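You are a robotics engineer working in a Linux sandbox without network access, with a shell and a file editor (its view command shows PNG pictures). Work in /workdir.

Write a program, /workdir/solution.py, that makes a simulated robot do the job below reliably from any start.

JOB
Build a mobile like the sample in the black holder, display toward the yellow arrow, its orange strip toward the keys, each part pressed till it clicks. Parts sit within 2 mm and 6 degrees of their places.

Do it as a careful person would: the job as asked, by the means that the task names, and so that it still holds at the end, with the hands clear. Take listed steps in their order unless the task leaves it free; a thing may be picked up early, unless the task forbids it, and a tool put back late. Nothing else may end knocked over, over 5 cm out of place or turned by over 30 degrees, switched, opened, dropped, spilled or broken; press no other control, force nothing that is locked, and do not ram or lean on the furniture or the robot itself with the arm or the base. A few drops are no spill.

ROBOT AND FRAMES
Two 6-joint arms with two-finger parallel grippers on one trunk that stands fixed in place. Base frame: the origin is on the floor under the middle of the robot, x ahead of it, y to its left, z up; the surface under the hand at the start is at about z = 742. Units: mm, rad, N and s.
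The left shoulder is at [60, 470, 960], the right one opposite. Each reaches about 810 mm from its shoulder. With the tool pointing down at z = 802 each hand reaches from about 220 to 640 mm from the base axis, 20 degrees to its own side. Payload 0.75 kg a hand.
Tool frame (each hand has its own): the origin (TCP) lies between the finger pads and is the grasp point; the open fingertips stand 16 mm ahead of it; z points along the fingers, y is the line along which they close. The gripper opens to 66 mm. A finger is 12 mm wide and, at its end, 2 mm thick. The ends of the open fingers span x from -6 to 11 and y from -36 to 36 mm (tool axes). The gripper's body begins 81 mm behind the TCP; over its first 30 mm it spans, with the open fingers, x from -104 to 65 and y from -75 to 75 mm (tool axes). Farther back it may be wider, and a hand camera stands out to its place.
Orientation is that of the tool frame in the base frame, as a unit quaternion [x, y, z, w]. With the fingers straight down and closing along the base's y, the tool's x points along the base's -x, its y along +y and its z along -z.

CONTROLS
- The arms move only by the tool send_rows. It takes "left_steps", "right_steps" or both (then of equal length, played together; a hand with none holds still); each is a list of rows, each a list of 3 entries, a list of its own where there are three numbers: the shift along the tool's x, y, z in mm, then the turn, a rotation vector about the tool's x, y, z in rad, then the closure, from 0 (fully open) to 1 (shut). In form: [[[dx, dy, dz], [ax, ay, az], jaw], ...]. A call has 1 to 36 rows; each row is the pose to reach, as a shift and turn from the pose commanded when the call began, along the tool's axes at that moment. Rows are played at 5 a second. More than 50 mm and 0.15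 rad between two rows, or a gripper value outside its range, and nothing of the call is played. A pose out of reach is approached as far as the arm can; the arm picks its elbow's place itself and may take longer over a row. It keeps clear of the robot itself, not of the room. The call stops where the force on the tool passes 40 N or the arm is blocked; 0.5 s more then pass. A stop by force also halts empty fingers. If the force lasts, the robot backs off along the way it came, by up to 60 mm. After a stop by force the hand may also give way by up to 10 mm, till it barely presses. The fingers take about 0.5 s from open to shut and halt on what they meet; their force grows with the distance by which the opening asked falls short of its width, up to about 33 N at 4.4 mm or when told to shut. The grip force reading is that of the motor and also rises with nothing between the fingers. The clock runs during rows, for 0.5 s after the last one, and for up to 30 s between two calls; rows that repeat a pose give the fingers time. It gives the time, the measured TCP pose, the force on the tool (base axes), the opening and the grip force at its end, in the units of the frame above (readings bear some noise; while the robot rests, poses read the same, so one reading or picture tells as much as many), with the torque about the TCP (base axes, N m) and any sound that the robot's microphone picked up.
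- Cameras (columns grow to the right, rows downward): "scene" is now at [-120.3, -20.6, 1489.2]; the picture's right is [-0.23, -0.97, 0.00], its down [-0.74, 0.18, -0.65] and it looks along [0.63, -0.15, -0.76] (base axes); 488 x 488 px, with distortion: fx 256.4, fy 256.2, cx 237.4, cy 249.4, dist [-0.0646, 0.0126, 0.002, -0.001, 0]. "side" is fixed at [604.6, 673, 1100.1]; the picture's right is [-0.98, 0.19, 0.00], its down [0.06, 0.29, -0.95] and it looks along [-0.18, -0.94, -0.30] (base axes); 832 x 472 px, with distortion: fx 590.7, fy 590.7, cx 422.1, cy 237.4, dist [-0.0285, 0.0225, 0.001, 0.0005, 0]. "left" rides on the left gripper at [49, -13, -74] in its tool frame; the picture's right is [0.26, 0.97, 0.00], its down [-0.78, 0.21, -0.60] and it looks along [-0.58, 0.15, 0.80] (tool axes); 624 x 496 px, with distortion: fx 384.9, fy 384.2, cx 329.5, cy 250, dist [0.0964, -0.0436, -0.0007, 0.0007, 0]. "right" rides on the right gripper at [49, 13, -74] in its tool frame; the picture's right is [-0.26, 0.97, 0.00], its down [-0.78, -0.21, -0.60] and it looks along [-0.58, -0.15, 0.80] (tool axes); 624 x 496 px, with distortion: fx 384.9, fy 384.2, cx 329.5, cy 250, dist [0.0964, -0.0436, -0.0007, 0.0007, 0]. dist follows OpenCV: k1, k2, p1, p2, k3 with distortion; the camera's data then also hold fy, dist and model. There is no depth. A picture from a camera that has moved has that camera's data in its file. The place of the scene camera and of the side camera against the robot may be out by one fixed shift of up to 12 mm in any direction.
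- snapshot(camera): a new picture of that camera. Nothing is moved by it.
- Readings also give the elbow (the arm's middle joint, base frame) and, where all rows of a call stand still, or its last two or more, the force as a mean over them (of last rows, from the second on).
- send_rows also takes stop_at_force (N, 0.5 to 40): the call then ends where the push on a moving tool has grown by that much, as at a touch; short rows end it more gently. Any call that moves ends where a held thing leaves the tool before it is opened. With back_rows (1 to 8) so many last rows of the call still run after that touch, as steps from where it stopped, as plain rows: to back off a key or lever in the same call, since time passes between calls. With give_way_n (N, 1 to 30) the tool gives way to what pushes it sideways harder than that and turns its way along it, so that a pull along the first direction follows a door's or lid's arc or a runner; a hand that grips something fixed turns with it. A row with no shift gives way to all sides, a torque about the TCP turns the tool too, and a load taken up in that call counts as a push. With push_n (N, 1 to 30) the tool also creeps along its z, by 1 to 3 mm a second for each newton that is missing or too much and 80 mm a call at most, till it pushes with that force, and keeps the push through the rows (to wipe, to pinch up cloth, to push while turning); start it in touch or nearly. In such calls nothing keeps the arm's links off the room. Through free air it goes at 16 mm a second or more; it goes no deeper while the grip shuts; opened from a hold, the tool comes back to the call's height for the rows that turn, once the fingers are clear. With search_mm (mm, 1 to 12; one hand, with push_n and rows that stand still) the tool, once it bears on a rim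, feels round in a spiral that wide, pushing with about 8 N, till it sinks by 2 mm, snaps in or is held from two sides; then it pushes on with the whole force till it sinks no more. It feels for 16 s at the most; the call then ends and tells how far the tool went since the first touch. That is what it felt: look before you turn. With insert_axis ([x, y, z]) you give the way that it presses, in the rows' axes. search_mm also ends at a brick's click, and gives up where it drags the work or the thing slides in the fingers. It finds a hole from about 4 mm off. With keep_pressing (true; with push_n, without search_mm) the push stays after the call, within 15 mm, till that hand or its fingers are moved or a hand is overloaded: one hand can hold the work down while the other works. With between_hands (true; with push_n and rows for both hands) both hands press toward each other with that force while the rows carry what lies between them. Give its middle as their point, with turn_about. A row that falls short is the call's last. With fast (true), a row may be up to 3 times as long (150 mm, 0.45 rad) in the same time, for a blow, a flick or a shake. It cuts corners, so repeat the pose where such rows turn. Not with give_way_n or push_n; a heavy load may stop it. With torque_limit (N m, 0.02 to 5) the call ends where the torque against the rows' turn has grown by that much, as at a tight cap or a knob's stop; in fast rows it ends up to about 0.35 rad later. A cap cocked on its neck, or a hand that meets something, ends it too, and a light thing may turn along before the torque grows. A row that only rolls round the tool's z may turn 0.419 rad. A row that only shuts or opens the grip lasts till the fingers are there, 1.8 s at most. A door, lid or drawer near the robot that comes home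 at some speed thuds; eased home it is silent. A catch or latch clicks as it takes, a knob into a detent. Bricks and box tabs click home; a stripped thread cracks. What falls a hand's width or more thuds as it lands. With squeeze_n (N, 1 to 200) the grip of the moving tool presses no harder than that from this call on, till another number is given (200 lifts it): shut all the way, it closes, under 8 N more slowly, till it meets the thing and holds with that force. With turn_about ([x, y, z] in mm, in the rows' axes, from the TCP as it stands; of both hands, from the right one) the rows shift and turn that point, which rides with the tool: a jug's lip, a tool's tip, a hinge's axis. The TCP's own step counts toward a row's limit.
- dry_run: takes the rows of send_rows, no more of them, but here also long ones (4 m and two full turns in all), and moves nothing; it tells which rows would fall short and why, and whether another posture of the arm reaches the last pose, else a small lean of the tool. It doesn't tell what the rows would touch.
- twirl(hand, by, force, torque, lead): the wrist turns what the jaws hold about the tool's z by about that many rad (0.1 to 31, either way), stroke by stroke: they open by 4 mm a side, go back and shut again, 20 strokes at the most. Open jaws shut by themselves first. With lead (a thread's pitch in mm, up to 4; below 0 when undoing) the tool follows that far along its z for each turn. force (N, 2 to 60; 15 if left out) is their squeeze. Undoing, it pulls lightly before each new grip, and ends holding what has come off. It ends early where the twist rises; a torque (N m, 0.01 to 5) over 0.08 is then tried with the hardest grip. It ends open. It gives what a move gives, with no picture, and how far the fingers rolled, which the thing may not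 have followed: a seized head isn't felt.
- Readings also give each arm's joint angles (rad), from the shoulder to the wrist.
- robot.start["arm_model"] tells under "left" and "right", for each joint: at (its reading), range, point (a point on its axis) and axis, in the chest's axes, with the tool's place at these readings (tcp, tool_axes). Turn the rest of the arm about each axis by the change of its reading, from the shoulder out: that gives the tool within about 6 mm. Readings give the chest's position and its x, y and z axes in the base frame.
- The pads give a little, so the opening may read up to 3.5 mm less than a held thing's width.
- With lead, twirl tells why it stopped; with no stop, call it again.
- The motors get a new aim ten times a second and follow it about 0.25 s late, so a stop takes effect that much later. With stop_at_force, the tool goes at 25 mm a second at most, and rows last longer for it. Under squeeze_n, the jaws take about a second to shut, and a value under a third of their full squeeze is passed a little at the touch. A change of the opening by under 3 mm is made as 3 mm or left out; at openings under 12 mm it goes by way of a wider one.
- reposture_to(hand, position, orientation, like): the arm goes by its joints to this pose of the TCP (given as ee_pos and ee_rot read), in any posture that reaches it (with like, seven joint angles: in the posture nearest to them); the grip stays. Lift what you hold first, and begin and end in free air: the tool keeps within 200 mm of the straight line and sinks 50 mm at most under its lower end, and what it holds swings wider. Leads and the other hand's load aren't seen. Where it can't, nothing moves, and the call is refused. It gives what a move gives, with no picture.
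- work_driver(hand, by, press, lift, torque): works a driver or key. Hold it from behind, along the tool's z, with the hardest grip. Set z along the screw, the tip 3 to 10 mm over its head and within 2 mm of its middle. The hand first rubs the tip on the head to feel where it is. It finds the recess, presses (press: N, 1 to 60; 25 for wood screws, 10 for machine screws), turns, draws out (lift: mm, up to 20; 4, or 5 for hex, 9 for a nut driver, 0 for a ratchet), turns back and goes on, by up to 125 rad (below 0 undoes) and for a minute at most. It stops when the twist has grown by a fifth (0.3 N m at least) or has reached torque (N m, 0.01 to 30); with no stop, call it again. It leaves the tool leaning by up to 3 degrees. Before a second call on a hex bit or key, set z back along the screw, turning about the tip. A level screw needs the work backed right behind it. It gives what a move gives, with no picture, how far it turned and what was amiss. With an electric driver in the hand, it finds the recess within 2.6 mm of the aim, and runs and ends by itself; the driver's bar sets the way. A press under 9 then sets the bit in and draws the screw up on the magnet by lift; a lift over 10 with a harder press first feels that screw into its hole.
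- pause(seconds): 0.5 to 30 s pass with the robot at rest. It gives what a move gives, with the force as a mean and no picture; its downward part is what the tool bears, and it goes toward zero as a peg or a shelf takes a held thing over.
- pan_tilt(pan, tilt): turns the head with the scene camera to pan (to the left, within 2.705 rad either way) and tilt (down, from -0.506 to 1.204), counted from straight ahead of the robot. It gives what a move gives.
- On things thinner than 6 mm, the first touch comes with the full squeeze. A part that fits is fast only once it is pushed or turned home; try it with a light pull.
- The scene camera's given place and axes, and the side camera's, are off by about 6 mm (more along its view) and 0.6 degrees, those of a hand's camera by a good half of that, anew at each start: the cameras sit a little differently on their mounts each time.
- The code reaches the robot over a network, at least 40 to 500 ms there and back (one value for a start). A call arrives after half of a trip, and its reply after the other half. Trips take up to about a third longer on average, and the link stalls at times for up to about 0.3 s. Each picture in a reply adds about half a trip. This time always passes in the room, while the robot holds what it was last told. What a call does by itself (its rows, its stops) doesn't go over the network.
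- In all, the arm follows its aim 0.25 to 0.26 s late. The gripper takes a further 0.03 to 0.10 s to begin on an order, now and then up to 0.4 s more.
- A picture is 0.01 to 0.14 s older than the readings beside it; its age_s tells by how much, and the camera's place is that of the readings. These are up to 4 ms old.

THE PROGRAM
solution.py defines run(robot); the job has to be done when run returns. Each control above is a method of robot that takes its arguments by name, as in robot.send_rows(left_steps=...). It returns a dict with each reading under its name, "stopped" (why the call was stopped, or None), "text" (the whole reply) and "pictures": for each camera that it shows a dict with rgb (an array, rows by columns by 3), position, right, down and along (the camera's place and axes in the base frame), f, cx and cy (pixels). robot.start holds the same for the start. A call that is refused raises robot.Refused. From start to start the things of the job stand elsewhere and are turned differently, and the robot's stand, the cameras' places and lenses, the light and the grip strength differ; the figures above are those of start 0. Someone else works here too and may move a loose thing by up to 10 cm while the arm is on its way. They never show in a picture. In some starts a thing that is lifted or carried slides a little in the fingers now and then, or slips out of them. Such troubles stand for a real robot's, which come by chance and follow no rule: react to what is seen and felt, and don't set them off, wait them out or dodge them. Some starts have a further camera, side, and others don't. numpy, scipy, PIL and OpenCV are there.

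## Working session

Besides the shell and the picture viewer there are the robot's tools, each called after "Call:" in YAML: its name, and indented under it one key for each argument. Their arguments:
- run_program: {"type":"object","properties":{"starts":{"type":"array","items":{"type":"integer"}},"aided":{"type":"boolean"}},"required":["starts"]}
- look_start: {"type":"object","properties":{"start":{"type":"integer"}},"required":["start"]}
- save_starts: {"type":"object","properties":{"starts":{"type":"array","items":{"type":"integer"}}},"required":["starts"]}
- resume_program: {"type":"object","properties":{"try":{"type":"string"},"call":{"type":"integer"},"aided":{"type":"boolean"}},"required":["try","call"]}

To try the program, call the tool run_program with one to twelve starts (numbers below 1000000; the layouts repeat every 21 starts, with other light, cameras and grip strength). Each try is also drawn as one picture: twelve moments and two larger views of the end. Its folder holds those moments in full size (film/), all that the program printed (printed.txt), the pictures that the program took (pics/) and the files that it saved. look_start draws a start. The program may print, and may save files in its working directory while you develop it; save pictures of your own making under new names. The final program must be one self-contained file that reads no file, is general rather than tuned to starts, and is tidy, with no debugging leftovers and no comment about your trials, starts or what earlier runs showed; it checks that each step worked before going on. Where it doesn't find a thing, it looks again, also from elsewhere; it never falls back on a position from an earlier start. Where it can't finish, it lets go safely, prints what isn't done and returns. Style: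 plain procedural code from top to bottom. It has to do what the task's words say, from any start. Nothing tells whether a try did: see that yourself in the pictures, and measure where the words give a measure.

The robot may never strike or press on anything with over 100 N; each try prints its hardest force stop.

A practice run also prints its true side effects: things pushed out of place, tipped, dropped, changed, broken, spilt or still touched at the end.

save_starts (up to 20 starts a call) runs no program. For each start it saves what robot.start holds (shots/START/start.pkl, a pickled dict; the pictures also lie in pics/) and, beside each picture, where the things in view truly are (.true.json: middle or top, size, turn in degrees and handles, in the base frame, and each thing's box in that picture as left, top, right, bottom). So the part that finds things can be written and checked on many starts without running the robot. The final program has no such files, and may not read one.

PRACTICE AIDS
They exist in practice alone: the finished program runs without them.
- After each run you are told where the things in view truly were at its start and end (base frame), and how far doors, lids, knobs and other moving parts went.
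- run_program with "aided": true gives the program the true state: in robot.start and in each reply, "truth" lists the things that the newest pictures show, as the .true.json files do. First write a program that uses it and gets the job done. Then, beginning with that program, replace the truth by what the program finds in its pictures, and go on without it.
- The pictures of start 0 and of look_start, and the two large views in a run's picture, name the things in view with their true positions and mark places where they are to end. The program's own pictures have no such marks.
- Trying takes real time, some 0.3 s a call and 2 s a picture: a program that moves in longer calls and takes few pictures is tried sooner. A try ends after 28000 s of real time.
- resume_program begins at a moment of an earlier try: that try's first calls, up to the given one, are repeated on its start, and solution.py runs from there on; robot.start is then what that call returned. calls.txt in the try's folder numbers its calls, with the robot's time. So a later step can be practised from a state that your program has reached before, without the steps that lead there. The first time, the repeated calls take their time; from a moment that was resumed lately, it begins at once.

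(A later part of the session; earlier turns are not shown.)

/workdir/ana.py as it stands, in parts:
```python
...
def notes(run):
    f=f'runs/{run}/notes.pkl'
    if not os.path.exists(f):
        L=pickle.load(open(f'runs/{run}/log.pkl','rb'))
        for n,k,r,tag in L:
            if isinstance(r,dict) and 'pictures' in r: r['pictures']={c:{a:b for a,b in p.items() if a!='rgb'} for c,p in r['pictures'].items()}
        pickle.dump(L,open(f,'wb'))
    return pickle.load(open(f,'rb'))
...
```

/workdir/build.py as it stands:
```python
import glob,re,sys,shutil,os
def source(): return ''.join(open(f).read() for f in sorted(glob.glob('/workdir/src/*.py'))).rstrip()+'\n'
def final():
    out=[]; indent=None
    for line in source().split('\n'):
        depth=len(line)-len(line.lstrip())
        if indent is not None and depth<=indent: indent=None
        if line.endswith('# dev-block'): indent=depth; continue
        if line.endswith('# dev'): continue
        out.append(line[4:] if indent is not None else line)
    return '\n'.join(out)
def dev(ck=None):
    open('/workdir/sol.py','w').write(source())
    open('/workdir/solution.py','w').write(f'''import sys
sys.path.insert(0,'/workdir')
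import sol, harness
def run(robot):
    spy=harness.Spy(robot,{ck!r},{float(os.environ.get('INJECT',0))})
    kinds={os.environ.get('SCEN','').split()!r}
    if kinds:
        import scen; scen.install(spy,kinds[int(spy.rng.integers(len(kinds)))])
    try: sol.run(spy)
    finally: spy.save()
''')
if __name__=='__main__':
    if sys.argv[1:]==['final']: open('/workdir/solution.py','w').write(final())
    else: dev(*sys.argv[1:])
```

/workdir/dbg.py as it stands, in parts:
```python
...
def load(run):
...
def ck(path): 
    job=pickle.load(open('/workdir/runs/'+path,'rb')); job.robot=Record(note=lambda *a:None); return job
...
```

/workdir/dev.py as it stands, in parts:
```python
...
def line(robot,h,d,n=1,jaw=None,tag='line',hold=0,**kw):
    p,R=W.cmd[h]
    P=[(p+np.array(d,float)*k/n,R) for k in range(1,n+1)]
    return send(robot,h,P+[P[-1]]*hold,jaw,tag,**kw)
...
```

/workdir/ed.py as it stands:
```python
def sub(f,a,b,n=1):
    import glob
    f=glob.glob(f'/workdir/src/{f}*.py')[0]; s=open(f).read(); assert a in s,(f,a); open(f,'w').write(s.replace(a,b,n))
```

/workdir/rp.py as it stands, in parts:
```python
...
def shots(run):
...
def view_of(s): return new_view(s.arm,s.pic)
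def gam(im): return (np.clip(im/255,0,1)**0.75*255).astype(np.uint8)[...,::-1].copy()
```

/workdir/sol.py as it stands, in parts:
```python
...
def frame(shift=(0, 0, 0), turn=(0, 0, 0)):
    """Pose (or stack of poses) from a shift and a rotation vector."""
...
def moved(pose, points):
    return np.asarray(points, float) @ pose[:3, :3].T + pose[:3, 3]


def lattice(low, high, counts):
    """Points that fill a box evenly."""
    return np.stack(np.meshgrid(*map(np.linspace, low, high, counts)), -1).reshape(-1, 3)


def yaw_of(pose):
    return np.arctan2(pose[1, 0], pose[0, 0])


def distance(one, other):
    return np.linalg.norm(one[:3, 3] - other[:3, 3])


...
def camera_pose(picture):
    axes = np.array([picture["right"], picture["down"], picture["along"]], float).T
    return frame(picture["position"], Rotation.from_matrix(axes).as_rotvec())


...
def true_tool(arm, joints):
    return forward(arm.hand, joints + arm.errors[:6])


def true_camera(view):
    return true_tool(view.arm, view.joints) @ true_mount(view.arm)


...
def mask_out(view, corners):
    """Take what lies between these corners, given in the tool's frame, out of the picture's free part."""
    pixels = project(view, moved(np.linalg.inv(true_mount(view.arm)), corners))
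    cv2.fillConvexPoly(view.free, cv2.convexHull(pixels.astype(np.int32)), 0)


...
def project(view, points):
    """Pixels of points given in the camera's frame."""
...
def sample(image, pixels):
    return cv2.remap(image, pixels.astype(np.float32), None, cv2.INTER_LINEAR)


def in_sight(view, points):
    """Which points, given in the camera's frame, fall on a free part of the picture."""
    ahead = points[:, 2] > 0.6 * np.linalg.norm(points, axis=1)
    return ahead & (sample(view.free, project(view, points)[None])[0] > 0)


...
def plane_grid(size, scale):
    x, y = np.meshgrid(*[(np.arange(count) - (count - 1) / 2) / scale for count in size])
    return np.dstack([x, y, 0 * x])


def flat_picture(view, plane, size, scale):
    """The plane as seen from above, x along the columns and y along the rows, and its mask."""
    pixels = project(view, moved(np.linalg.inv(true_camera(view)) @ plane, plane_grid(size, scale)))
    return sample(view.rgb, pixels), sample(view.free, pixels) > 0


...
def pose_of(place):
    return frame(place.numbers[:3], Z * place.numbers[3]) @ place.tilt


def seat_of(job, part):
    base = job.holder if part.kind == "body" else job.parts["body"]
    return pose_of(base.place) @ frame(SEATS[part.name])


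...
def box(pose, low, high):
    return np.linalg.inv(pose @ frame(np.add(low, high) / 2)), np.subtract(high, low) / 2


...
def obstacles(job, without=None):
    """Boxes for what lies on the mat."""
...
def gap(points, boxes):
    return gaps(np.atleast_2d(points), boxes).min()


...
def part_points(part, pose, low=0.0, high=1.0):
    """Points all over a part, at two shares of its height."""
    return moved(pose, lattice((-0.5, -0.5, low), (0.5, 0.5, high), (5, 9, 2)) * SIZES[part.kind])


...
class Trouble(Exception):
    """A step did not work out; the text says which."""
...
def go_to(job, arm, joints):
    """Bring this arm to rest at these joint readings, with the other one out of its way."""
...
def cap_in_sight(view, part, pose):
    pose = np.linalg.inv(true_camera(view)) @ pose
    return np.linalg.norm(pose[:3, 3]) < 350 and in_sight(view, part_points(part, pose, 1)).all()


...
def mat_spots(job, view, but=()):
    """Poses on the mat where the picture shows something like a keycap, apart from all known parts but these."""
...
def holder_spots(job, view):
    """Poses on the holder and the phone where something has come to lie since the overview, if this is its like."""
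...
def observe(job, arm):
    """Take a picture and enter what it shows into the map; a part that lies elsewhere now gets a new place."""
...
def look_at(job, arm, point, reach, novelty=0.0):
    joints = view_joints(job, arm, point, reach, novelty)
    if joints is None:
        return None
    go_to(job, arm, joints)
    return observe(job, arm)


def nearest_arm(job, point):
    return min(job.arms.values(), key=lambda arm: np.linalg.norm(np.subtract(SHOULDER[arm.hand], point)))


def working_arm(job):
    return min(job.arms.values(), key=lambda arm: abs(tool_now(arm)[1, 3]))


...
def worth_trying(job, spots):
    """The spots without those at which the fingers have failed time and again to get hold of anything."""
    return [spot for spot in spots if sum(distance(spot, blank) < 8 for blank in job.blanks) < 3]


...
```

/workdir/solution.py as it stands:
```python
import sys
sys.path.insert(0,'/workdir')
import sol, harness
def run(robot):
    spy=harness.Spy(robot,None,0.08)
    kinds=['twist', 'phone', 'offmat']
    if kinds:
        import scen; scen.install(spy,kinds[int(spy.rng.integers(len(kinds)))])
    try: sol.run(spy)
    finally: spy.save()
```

```bash
cd /workdir; ls runs; ls runs/* | tail -30; cat t69.py
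```

```text
003_start11
004_start0
005_start0
006_start0
006_start13
007_start0
007_start1
008_start0
008_start1
009_start10
009_start13
010_start0
010_start1
010_start13
010_start15
010_start16
010_start18
010_start20
010_start3
010_start5
010_start8
011_start0
011_start13
011_start3
012_start3
013_start3
014_start3
015_start3
016_start3
017_start3
018_start3
019_start3
020_start3
021_start13
021_start3
022_start0
022_start1
022_start10
022_start13
022_start15
022_start2
022_start4
022_start5
022_start6
022_start7
022_start8
022_start9
023_start0
024_start0
025_start0
025_start11
025_start12
025_start13
025_start14
025_start16
025_start17
025_start18
025_start19
025_start2
025_start20
025_start4
026_start18
026_start20
026_start22
026_start24
026_start26
026_start27
026_start28
026_start29
026_start30
026_start31
026_start36
026_start4
027_start100
027_start101
027_start102
027_start103
027_start104
027_start105
027_start106
027_start107
027_start108
027_start109
027_start110
027_start111
028_start112
028_start113
028_start114
028_start115
028_start116
028_start117
028_start118
028_start119
028_start120
028_start121
028_start122
028_start123
printed.txt
solution.py

runs/028_start123:
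calls.txt
ck_0.pkl
ck_1.pkl
ck_2.pkl
ck_3.pkl
ck_4.pkl
ck_5.pkl
ck_6.pkl
ck_7.pkl
ck_8.pkl
ck_9.pkl
ck_body.pkl
ck_call.pkl
ck_cover.pkl
ck_display.pkl
ck_end.pkl
ck_hash.pkl
ck_last.pkl
ck_star.pkl
film
film.png
log.pkl
notes.pkl
pics
printed.txt
solution.py
# things moved by the other person
from ana import *
for run in sys.argv[1:]:
    i=0; first={}; touched=set(); out=[]; hold=None
    import pickle
    J=pickle.load(open(f'runs/{run}/ck_last.pkl','rb')); H=np.linalg.inv(pose_of(J.holder.place))
    from dbg import KEYS,NAMES
    nm=lambda s: KEYS[s.split()[0]] if s.endswith('keycap') else {v:k for k,v in NAMES.items()}.get(s,s)
    for t in notes(run)[0][2]['truth']: first[nm(t['name'])]=t
    for n,k,r,tag in notes(run)[1:]:
        if n=='grip': touched.add(r[0])
        if isinstance(r,dict) and 'text' in r:
            i+=1
            for t in r.get('truth',[]) if n=='snapshot' else []:
                a=nm(t['name'])
                if a in first and a not in touched and np.linalg.norm(np.subtract(t['centre'],first[a]['centre']))>3:
                    out.append((i,tag,a,moved(H,first[a]['centre']).round().tolist(),moved(H,t['centre']).round().tolist(),t['yaw']-first[a]['yaw'],t['tilt']))
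                first[a]=t
    if out: print(run,out)
```

```bash
cd /workdir; cat > t73.py <<'E'
from ana import *
import pickle,glob
for run in sorted(glob.glob('runs/02[678]_*')):
    run=run[5:]
    try: J=pickle.load(open(f'runs/{run}/ck_last.pkl','rb'))
    except Exception as e: print(run,e); continue
    H=np.linalg.inv(pose_of(J.holder.place)); hy=np.degrees(yaw_of(pose_of(J.holder.place)))
    th={}
    for n,k,r,tag in notes(run):
        if isinstance(r,dict):
            for t in r.get('truth',[]) or []:
                if not t['name'].endswith('keycap') and t['name'] not in('keypad phone body','small display','red front cover'):
                    th.setdefault((t['name'],tuple(np.round(np.array(t.get('centre',t.get('top')))/40))),t)
    print(run,int(run.split('start')[1])%21,round(hy),[(t['name'],moved(H,t.get('centre',t.get('top'))).round().tolist(),t['size'],round(t['yaw']-hy)) for t in th.values()])
E
OPENBLAS_NUM_THREADS=1 python t73.py | cut -c1-600
```

```text
026_start18 18 -45 []
026_start20 20 -89 []
026_start22 1 -45 []
026_start24 3 -45 []
026_start26 5 -90 []
026_start27 6 -90 []
026_start28 7 -91 []
026_start29 8 -90 []
026_start30 9 -90 []
026_start31 10 -91 []
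026_start36 15 -45 [('display rest', [-142.0, 23.0, 4.0], [70.0, 30.0, 11.0], 11), ('heat tape roll', [-533.0, 261.0, 7.0], [92.0, 92.0, 20.0], 0), ('stock carton', [501.0, 227.0, 42.0], [190.0, 100.0, 30.0], 91), ('stock carton', [497.0, 229.0, 12.0], [190.0, 100.0, 30.0], 88)]
026_start4 4 -45 []
027_start100 16 -45 []
027_start101 17 -89 []
027_start102 18 -45 []
027_start103 19 -90 []
027_start104 20 -89 []
027_start105 0 -90 []
027_start106 1 -45 []
027_start107 2 -90 []
027_start108 3 -45 []
027_start109 4 -45 []
027_start110 5 -90 []
027_start111 6 -90 []
028_start112 7 -91 []
028_start113 8 -90 []
028_start114 9 -90 []
028_start115 10 -91 []
028_start116 11 -90 []
028_start117 12 -90 []
028_start118 13 -90 []
028_start119 14 -44 []
028_start120 15 -45 []
028_start121 16 -45 []
028_start122 17 -90 []
028_start123 18 -45 []
```

```bash
cd /workdir; cat > t74.py <<'E'
from ana import *
import pickle,glob
ims=[]; seen=set()
for run in sorted(glob.glob('runs/02[78]_*')):
    run=run[5:]; L=int(run.split('start')[1])%21
    if L in seen: continue
    seen.add(L)
    J=pickle.load(open(f'runs/{run}/ck_last.pkl','rb')); H=pose_of(J.holder.place)
    st=notes(run)[0][2]; p=st['pictures']['scene']
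    v=Record(focus=np.array([p['f'],p.get('fy',p['f'])]),centre=np.array([p['cx'],p['cy']]),lens=p.get('dist',np.zeros(5)))
    g=plane_grid((480,240),1/3.0)[::-1]+(0,100,0)
    px=project(v,moved(np.linalg.inv(camera_pose(p))@H,g))
    im=sample(p['rgb'].astype(np.uint8),px).copy()
    for x in (-510,-400,400,510): cv2.line(im,(int(240+x/3),0),(int(240+x/3),239),(255,0,0),1)
    for y in (0,200): cv2.line(im,(0,int(120-(y-100)/3)),(479,int(120-(y-100)/3)),(255,255,0),1)
    cv2.putText(im,str(L),(5,20),0,0.7,(255,255,255),2); ims.append(im)
ims+=[0*ims[0]]*(-len(ims)%3)
cv2.imwrite('tmp/a.png',np.vstack([np.hstack(ims[i:i+3]) for i in range(0,len(ims),3)])[...,::-1])
E
OPENBLAS_NUM_THREADS=1 python t74.py
```

```text
Traceback (most recent call last):
  File "/workdir/t74.py", line 13, in <module>
    im=sample(p['rgb'].astype(np.uint8),px).copy()
              ~^^^^^^^
KeyError: 'rgb'
```

View /workdir/tmp/a.png

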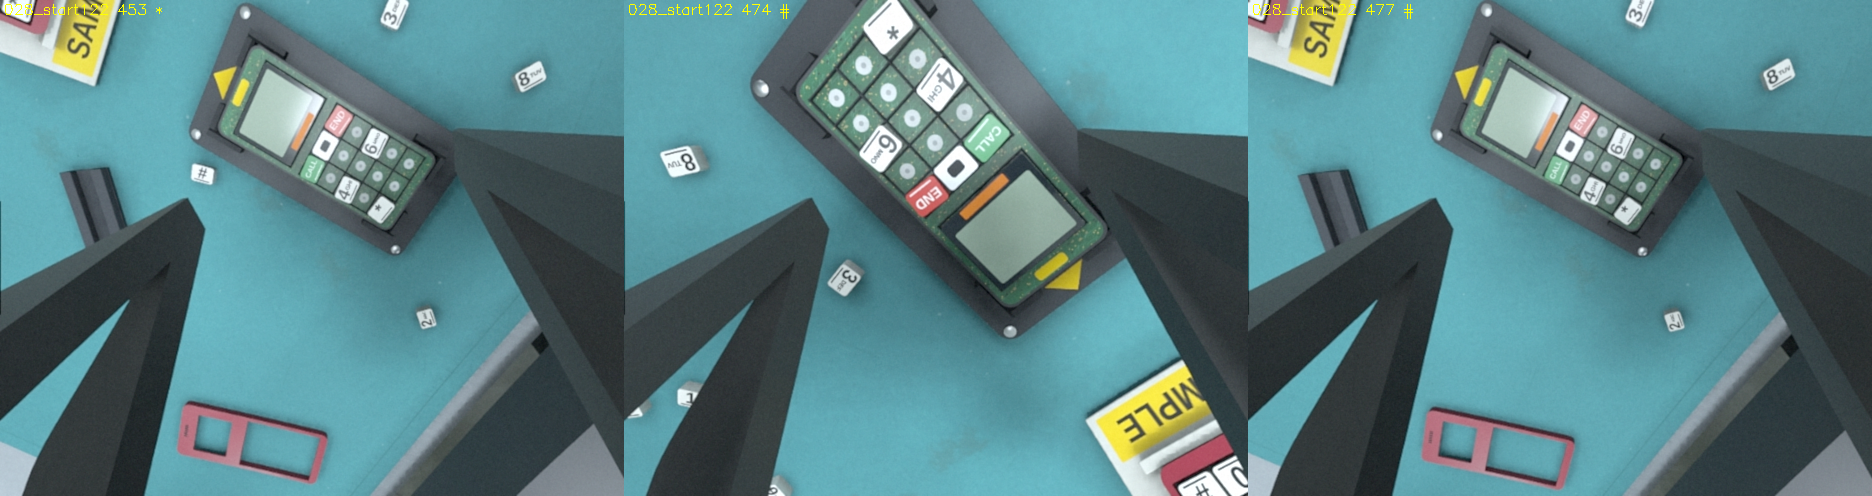

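```bash
cd /workdir; sed -i "s|st=notes(run)\[0\]\[2\]; p=st\['pictures'\]\['scene'\]|p=notes(run)[0][2]['pictures']['scene']; p['rgb']=cv2.imread(f'runs/{run}/pics/000_scene.png')[...,::-1] if __import__('os').path.exists(f'runs/{run}/pics/000_scene.png') else pickle.load(open(f'runs/{run}/log.pkl','rb'))[0][2]['pictures']['scene']['rgb']|" t74.py; OPENBLAS_NUM_THREADS=1 python t74.py
```

```text
(no output)
```

View /workdir/tmp/a.png

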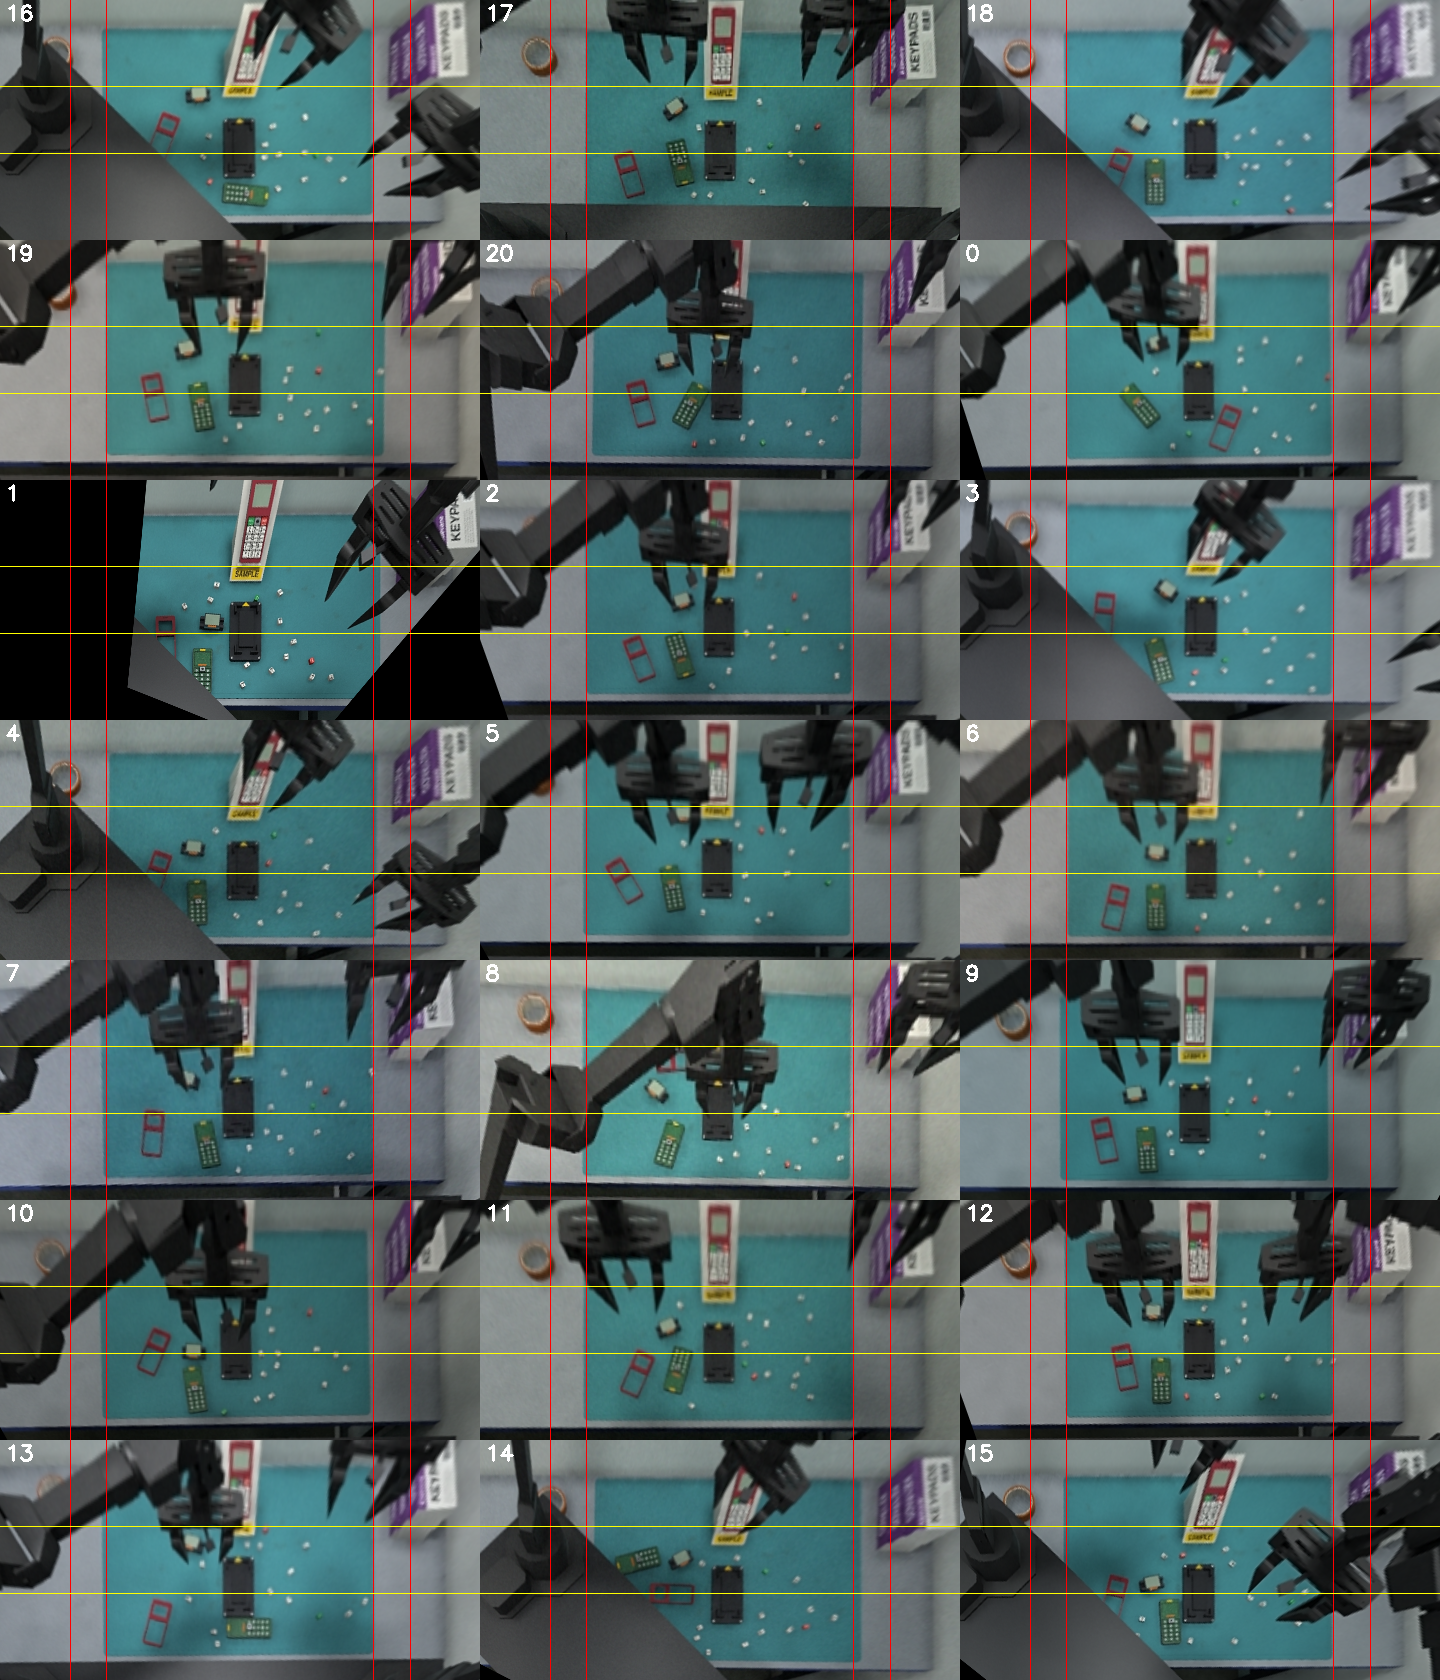

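```bash
cd /workdir; cp -r src src_ctx7b; cat > e1.py <<'E'
from ed import sub
sub('e','''def furniture(job):
    """Boxes for the robot's deck and, once the holder is known, for the sample's stand, the wall and the cartons."""
    boxes = [box(np.eye(4), (-400, -700, 775), (187, 700, 840))]
    if job.holder.place:
        holder = pose_of(job.holder.place)
        slope = holder @ frame((0, 150, 0), X * np.radians(52))
        boxes += [box(slope, (-48, 0, -90), (48, 178, 3)), box(slope, (-30, 28, 0), (30, 170, 18)),
                  box(holder, (-900, 345, 0), (900, 900, 900)), box(holder, (415, 200, 0), (900, 345, 170))]
    return boxes
''','''def deck_box():
    return box(np.eye(4), (-400, -700, 775), (187, 700, 840))


def furniture(job, with_wall=True):
    """Boxes for the robot's deck and, once the holder is known, for the sample's stand, the cartons and the wall."""
    if not job.holder.place:
        return [deck_box()]
    holder = pose_of(job.holder.place)
    slope = holder @ frame((0, 150, 0), X * np.radians(52))
    return ([deck_box(), box(slope, (-48, 0, -90), (48, 178, 3)), box(slope, (-30, 28, 0), (30, 170, 18)),
             box(holder, (430, 115, -5), (900, 345, 170))] + [box(holder, (-900, 345, 0), (900, 900, 900))] * with_wall)
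''')
sub('e','tall, low = furniture(job)[:3], obstacles(job) or furniture(job)','tall, low = furniture(job, with_wall=False), obstacles(job) or [deck_box()]')
sub('f','''"""Whether the sample's stand or the robot's deck lies between the camera and the point."""
    return gap(np.linspace(point, true_camera(view)[:3, 3], 30), furniture(job)[:3]) < 3''','''"""Whether furniture lies between the camera and the point."""
    return gap(np.linspace(point, true_camera(view)[:3, 3], 30), furniture(job, with_wall=False)) < 3''')
sub('g','obstacles(job) + furniture(job)[:1]','obstacles(job) + [deck_box()]')
sub('f','''    for spot in mat_spots(job, view, open_keys) + holder_spots(job, view) if open_keys else []:
        match''','''    seats = [seat_of(job, part) for part in caps if part.name in open_keys and part.name in job.lost_at
             and job.parts["body"].seated and cap_in_sight(view, part, seat_of(job, part))]
    for spot in mat_spots(job, view, open_keys) + holder_spots(job, view) + seats if open_keys else []:
        match''')
sub('f','''def search_near(job, part, about):
    """Look closely at a pose on the mat. Gives the pose, turned like that one, of a keycap there that can't be read."""
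    view = look_at(job, nearest_arm(job, about[:3, 3]), about[:3, 3], 180)
    spots = [spot for spot in mat_spots(job, view) if distance(spot, about) < 45] if view and not part.place else []
''','''def see_phone(job, part):
    """A view from above that shows the phone lying in the holder, as work on this part should have left it."""
    body = job.parts["body"]
    for reach, novelty in ((270, 0), (220, 1), (250, 1)):
        view = look_at(job, working_arm(job), body.place.numbers[:3], reach, novelty)
        if view and body.seen is view:
            return view
    body.seated, body.presses, job.overview = False, 0, None
    raise Trouble(f"the body has left its place during work on the {part.name}")


def review(job, part):
    """Check the phone, and keep the view without the loose parts as an overview to compare later ones with."""
    job.overview = see_phone(job, part)
    into_tool = np.linalg.inv(true_tool(job.overview.arm, job.overview.joints))
    for loose in job.parts.values():
        if loose.place and not loose.seated:
            points = part_points(loose, pose_of(loose.place))[:, None] + lattice((-3, -3, 0), (3, 3, 0), (2, 2, 1))
            mask_out(job.overview, moved(into_tool, points.reshape(-1, 3)))


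def search_near(job, part, about, radius=45):
    """Look closely at a pose on the mat. Gives the pose, turned like that one, of a keycap there that can't be read."""
    view = look_at(job, nearest_arm(job, about[:3, 3]), about[:3, 3], 180)
    spots = [spot for spot in mat_spots(job, view) if distance(spot, about) < radius] if view and not part.place else []
''')
sub('f','''    go_to(job, job.overview.arm, job.overview.joints)
    return next(iter(worth_trying(job, holder_spots(job, observe(job, job.overview.arm)))), None)
''','''    go_to(job, job.overview.arm, job.overview.joints)
    view = observe(job, job.overview.arm)
    if job.parts["body"].seen is not view:
        see_phone(job, part)
    return next(iter(worth_trying(job, holder_spots(job, view))), None)
''')
sub('f','else search_near(job, part, spot)','else search_near(job, part, spot, 12)')
sub('g','''def review(job, part):
    """Take an overview of the holder, and check that work on this part has left the phone lying in it."""
    body = job.parts["body"]
    for reach, novelty in ((270, 0), (220, 1), (250, 1)):
        job.overview = look_at(job, working_arm(job), body.place.numbers[:3], reach, novelty)
        if job.overview and body.seen is job.overview:
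            return
    body.seated, body.presses, job.overview = False, 0, None
    raise Trouble(f"the body has left its place during work on the {part.name}")


''','')
E
PYTHONPATH=. python e1.py; python build.py; cat t66.py; tail -c 300 src/f_survey.py | cat -A | tail -5; grep -n "choosing grips" -B4 sol.py
```

```text
from rp import *
import t35
def upgrade(job):
    job.overview=None; job.pops=0; job.popped_at=np.eye(4); job.lost_at={}
    for p in [job.holder,*job.parts.values()]: p.rounds=0
    return job
if __name__=='__main__':
  run='026_start27'
  job=upgrade(ck(run+'/ck_call.pkl'))
  for n in ('call','end','cover'):
    t=time.time(); a,g,d=plan_move(job,job.parts[n]); print(n,a.hand,d,g.heading,g.lean,time.time()-t)
  p=job.parts['5']
  t=time.time(); w=taking(job,p,rolling_grips(job,p)); print(len(w),[round(x[0],1) for x in w[:5]],time.time()-t)
  t=time.time(); w=free_spots(job,p,rolling_grips(job,p)); print(len(w),[round(x[0],1) for x in w[:5]],time.time()-t)
  S=shots(run)
  job=upgrade(ck(run+'/ck_last.pkl'))
  for s in S[-30:]:
    v=view_of(s); v.arm=job.arms[s.hand]; t=time.time()
    sp=mat_spots(job,v); print(s.i,len(sp),[np.round(moved(np.linalg.inv(pose_of(job.holder.place)),q[:3,3])) for q in sp],round(time.time()-t,2))
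  job.overview=v; print(holder_spots(job,v))
            if stray is not None:$
                return stray$
        if part.place:$
            break$
    return None$
1263-                return stray
1264-        if part.place:
1265-            break
1266-    return None
1267:# ---------------------------------------------------------------- choosing grips
```

```bash
cd /workdir; printf '\n\n' >> src/f_survey.py; python build.py; cat rp.py | head -40; cat dbg.py | head -40
```

```text
# replay helper: every hand-camera picture of a run with the state around it
from dbg import *
import copy
def shots(run):
    L=pickle.load(open(f'/workdir/runs/{run}/log.pkl','rb')); st=L[0][2]; last=st; i=0; out=[]; state={}; errors={h:np.zeros(12) for h in SHOULDER}; cur=None
    mounts={h:new_arm(st,h) for h in SHOULDER} if 'left' in st['pictures'] and 'right' in st['pictures'] else None
    for n,k,r,tag in L[1:]:
        if isinstance(r,dict) and 'text' in r:
            i+=1
            if 'left_width' in r: last=r
            if n=='snapshot' and k['camera'] in SHOULDER:
                h=k['camera']; arm=copy.copy(mounts[h]); arm.width=last.get(h+'_width',66); arm.errors=errors[h]
                cur=Record(i=i,hand=h,arm=arm,pic=r['pictures'][h],truth=r.get('truth'),tag=tag,load=state.get(h),notes=[],run=run); out.append(cur)
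        elif n=='state': state[r[0]]=r[4]
        elif n=='observe': errors[cur.hand]=cur.arm.errors=r[2]; cur.mat_z=r[3]; cur.places=r[4]; cur.entries=r[0]
        elif cur and n in('load','known','large','phone','seated'): cur.notes.append((n,r))
    return out
def view_of(s): return new_view(s.arm,s.pic)
def gam(im): return (np.clip(im/255,0,1)**0.75*255).astype(np.uint8)[...,::-1].copy()
import build; open('/workdir/sol.py','w').write(build.source())
from sol import *
import sol, pickle, time, sys
from plot import grid, panel
np.set_printoptions(precision=2,suppress=True,linewidth=170)
def draw(im,view,edges,pose,col=(255,0,255),k=1):
    for u in project(view,moved(pose,edges[:,:3])): cv2.circle(im,tuple(np.round((u+.5)*k-.5).astype(int).tolist()),0 if k==1 else 1,col,-1)
def base(view):
    im=(np.clip(view.rgb/255,0,1)**0.75*255).astype(np.uint8)
    c,_=cv2.findContours(view.free,cv2.RETR_LIST,cv2.CHAIN_APPROX_SIMPLE); cv2.drawContours(im,c,-1,(255,128,0))
    return im
def load(run):
    L=pickle.load(open(f'/workdir/runs/{run}/log.pkl','rb')); st=L[0][2]
    job=Record(arms={h:new_arm(st,h) for h in ('left','right')},places=[],sightings=[],mat_z=MAT_Z)
    P=[]; last=st; T={}
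    for n,k,r,tag in L:
        if not isinstance(r,dict): continue
        for t in r.get('truth',[]): T[t['name']]=t
        if 'left_width' in r: last=r
        if n=='snapshot' and k['camera'] in job.arms: P.append((k['camera'],r['pictures'][k['camera']],last,tag,r.get('truth')))
    return L,job,P,T
def mk(job,p):
    arm=job.arms[p[0]]; arm.width=p[2][p[0]+'_width']; return new_view(arm,p[1])
NAMES={'body':'keypad phone body','display':'small display','cover':'red front cover'}
KEYS=dict(zip('call end one two three four five six seven eight nine star zero hash'.split(),'call end 1 2 3 4 5 6 7 8 9 * 0 #'.split()))
RUNS=['010_start%d'%s for s in (0,1,3,5,8,13,15,16,18,20)]
def views(run,job):
    L=pickle.load(open(f'/workdir/runs/{run}/log.pkl','rb')); last=L[0][2]; out=[]
    for n,k,r,tag in L:
        if not isinstance(r,dict): continue
        if 'left_width' in r: last=r
        if n=='snapshot' and k['camera'] in job.arms:
            arm=job.arms[k['camera']]; arm.width=last.get(k['camera']+'_width',66); v=new_view(arm,r['pictures'][k['camera']]); v.tag=tag; v.width=arm.width; out.append(v)
    return out
def ck(path): 
    job=pickle.load(open('/workdir/runs/'+path,'rb')); job.robot=Record(note=lambda *a:None); return job
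DEG=np.array([1,1,1,57.3,57.3,57.3])
def drawfit(v,edges,fit,k=2):
    im=cv2.resize(base(v),None,fx=k,fy=k); e=edges[fit.used]
    draw(im,v,e[fit.agree],fit.pose,(0,255,0),k); draw(im,v,e[~fit.agree],fit.pose,(255,0,0),k); return im[...,::-1].copy()
```

```bash
cd /workdir; cat > t75.py <<'E'
from rp import *
import glob
ims=[]; seen=set()
for run in sorted(glob.glob('runs/02[78]_*')):
    run=run[5:]; L=int(run.split('start')[1])%21
    if L in seen or L not in (2,6,7,9,10,11,12,14,17,19): continue
    seen.add(L)
    J=ck(run+'/ck_last.pkl'); H=pose_of(J.holder.place); plane=H@frame((0,150,0),X*np.radians(52))@frame((0,85,14))
    best=None
    for s in shots(run)[4:40]:
        s.arm.errors=J.arms[s.hand].errors; v=view_of(s); cam=true_camera(v)
        pts=moved(np.linalg.inv(cam)@plane,lattice((-25,-55,0),(25,25,0),(4,6,1))); rel=np.linalg.inv(plane)@cam
        sc=in_sight(v,pts).mean()**6*rel[2,3]/np.linalg.norm(rel[:3,3])**2
        if best is None or sc>best[0]: best=(sc,v)
    im=gam(flat_picture(best[1],plane,(260,520),3)[0][::-1]); cv2.putText(im,str(L),(5,20),0,0.7,(0,255,255),2); ims.append(im)
cv2.imwrite('tmp/a.png',np.vstack([np.hstack(ims[i:i+5]) for i in range(0,len(ims),5)]))
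E
OPENBLAS_NUM_THREADS=1 python t75.py
```

```text
(no output)
```

View /workdir/tmp/a.png

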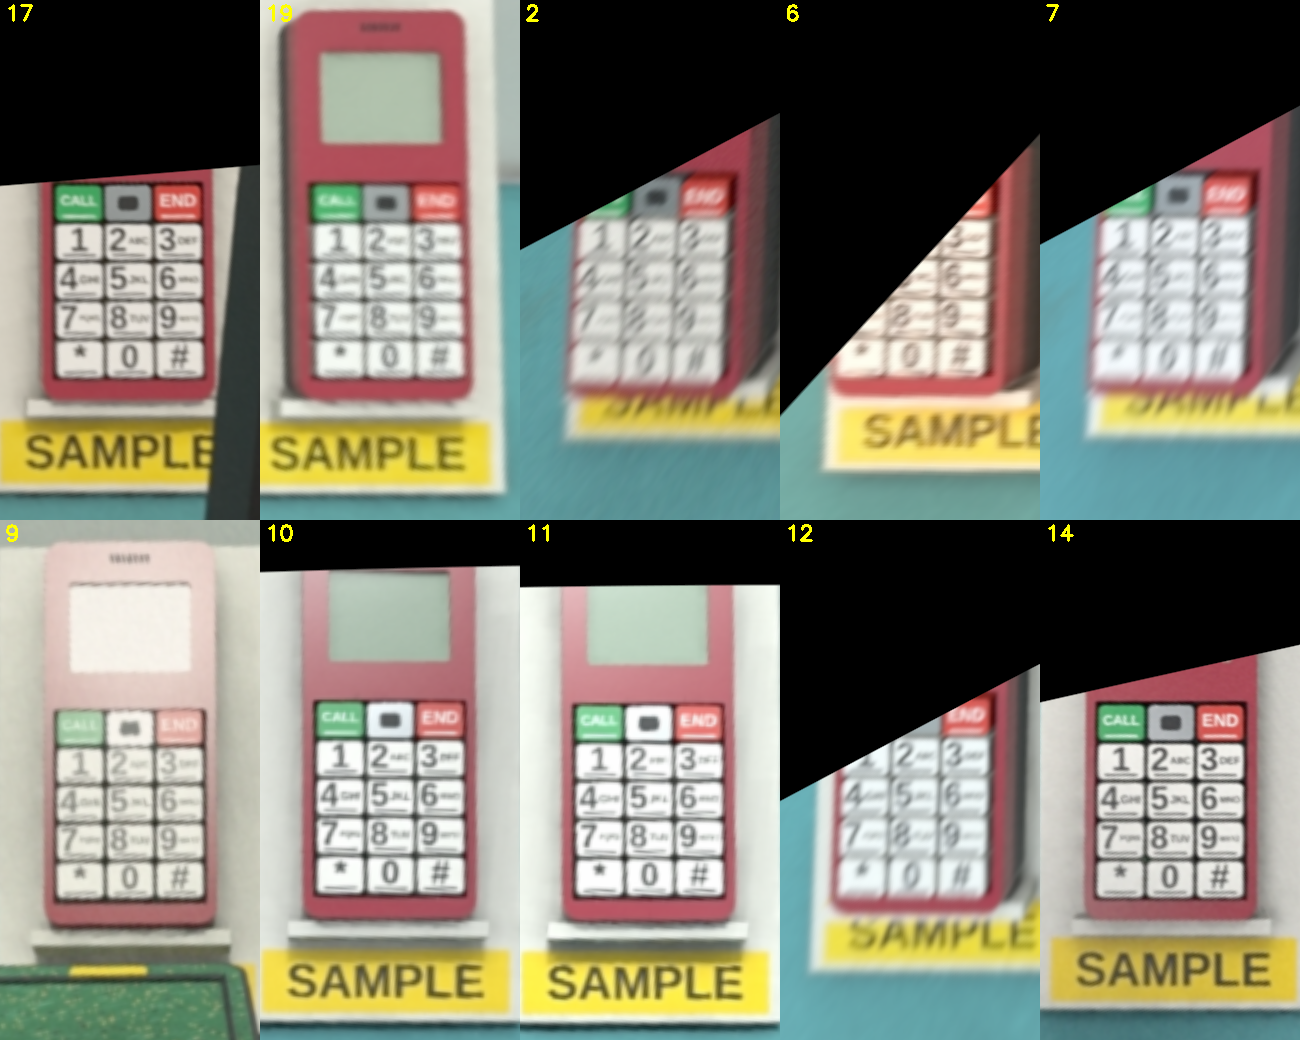

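```bash
cd /workdir; python build.py final; python -c "
import solution; print('ok')"; grep -n "robot.note\|# dev\|robot.tag\|checkpoint" solution.py; awk 'length>120' solution.py | wc -l; wc solution.py
```

```text
ok
14
 1701 10311 82550 solution.py
```

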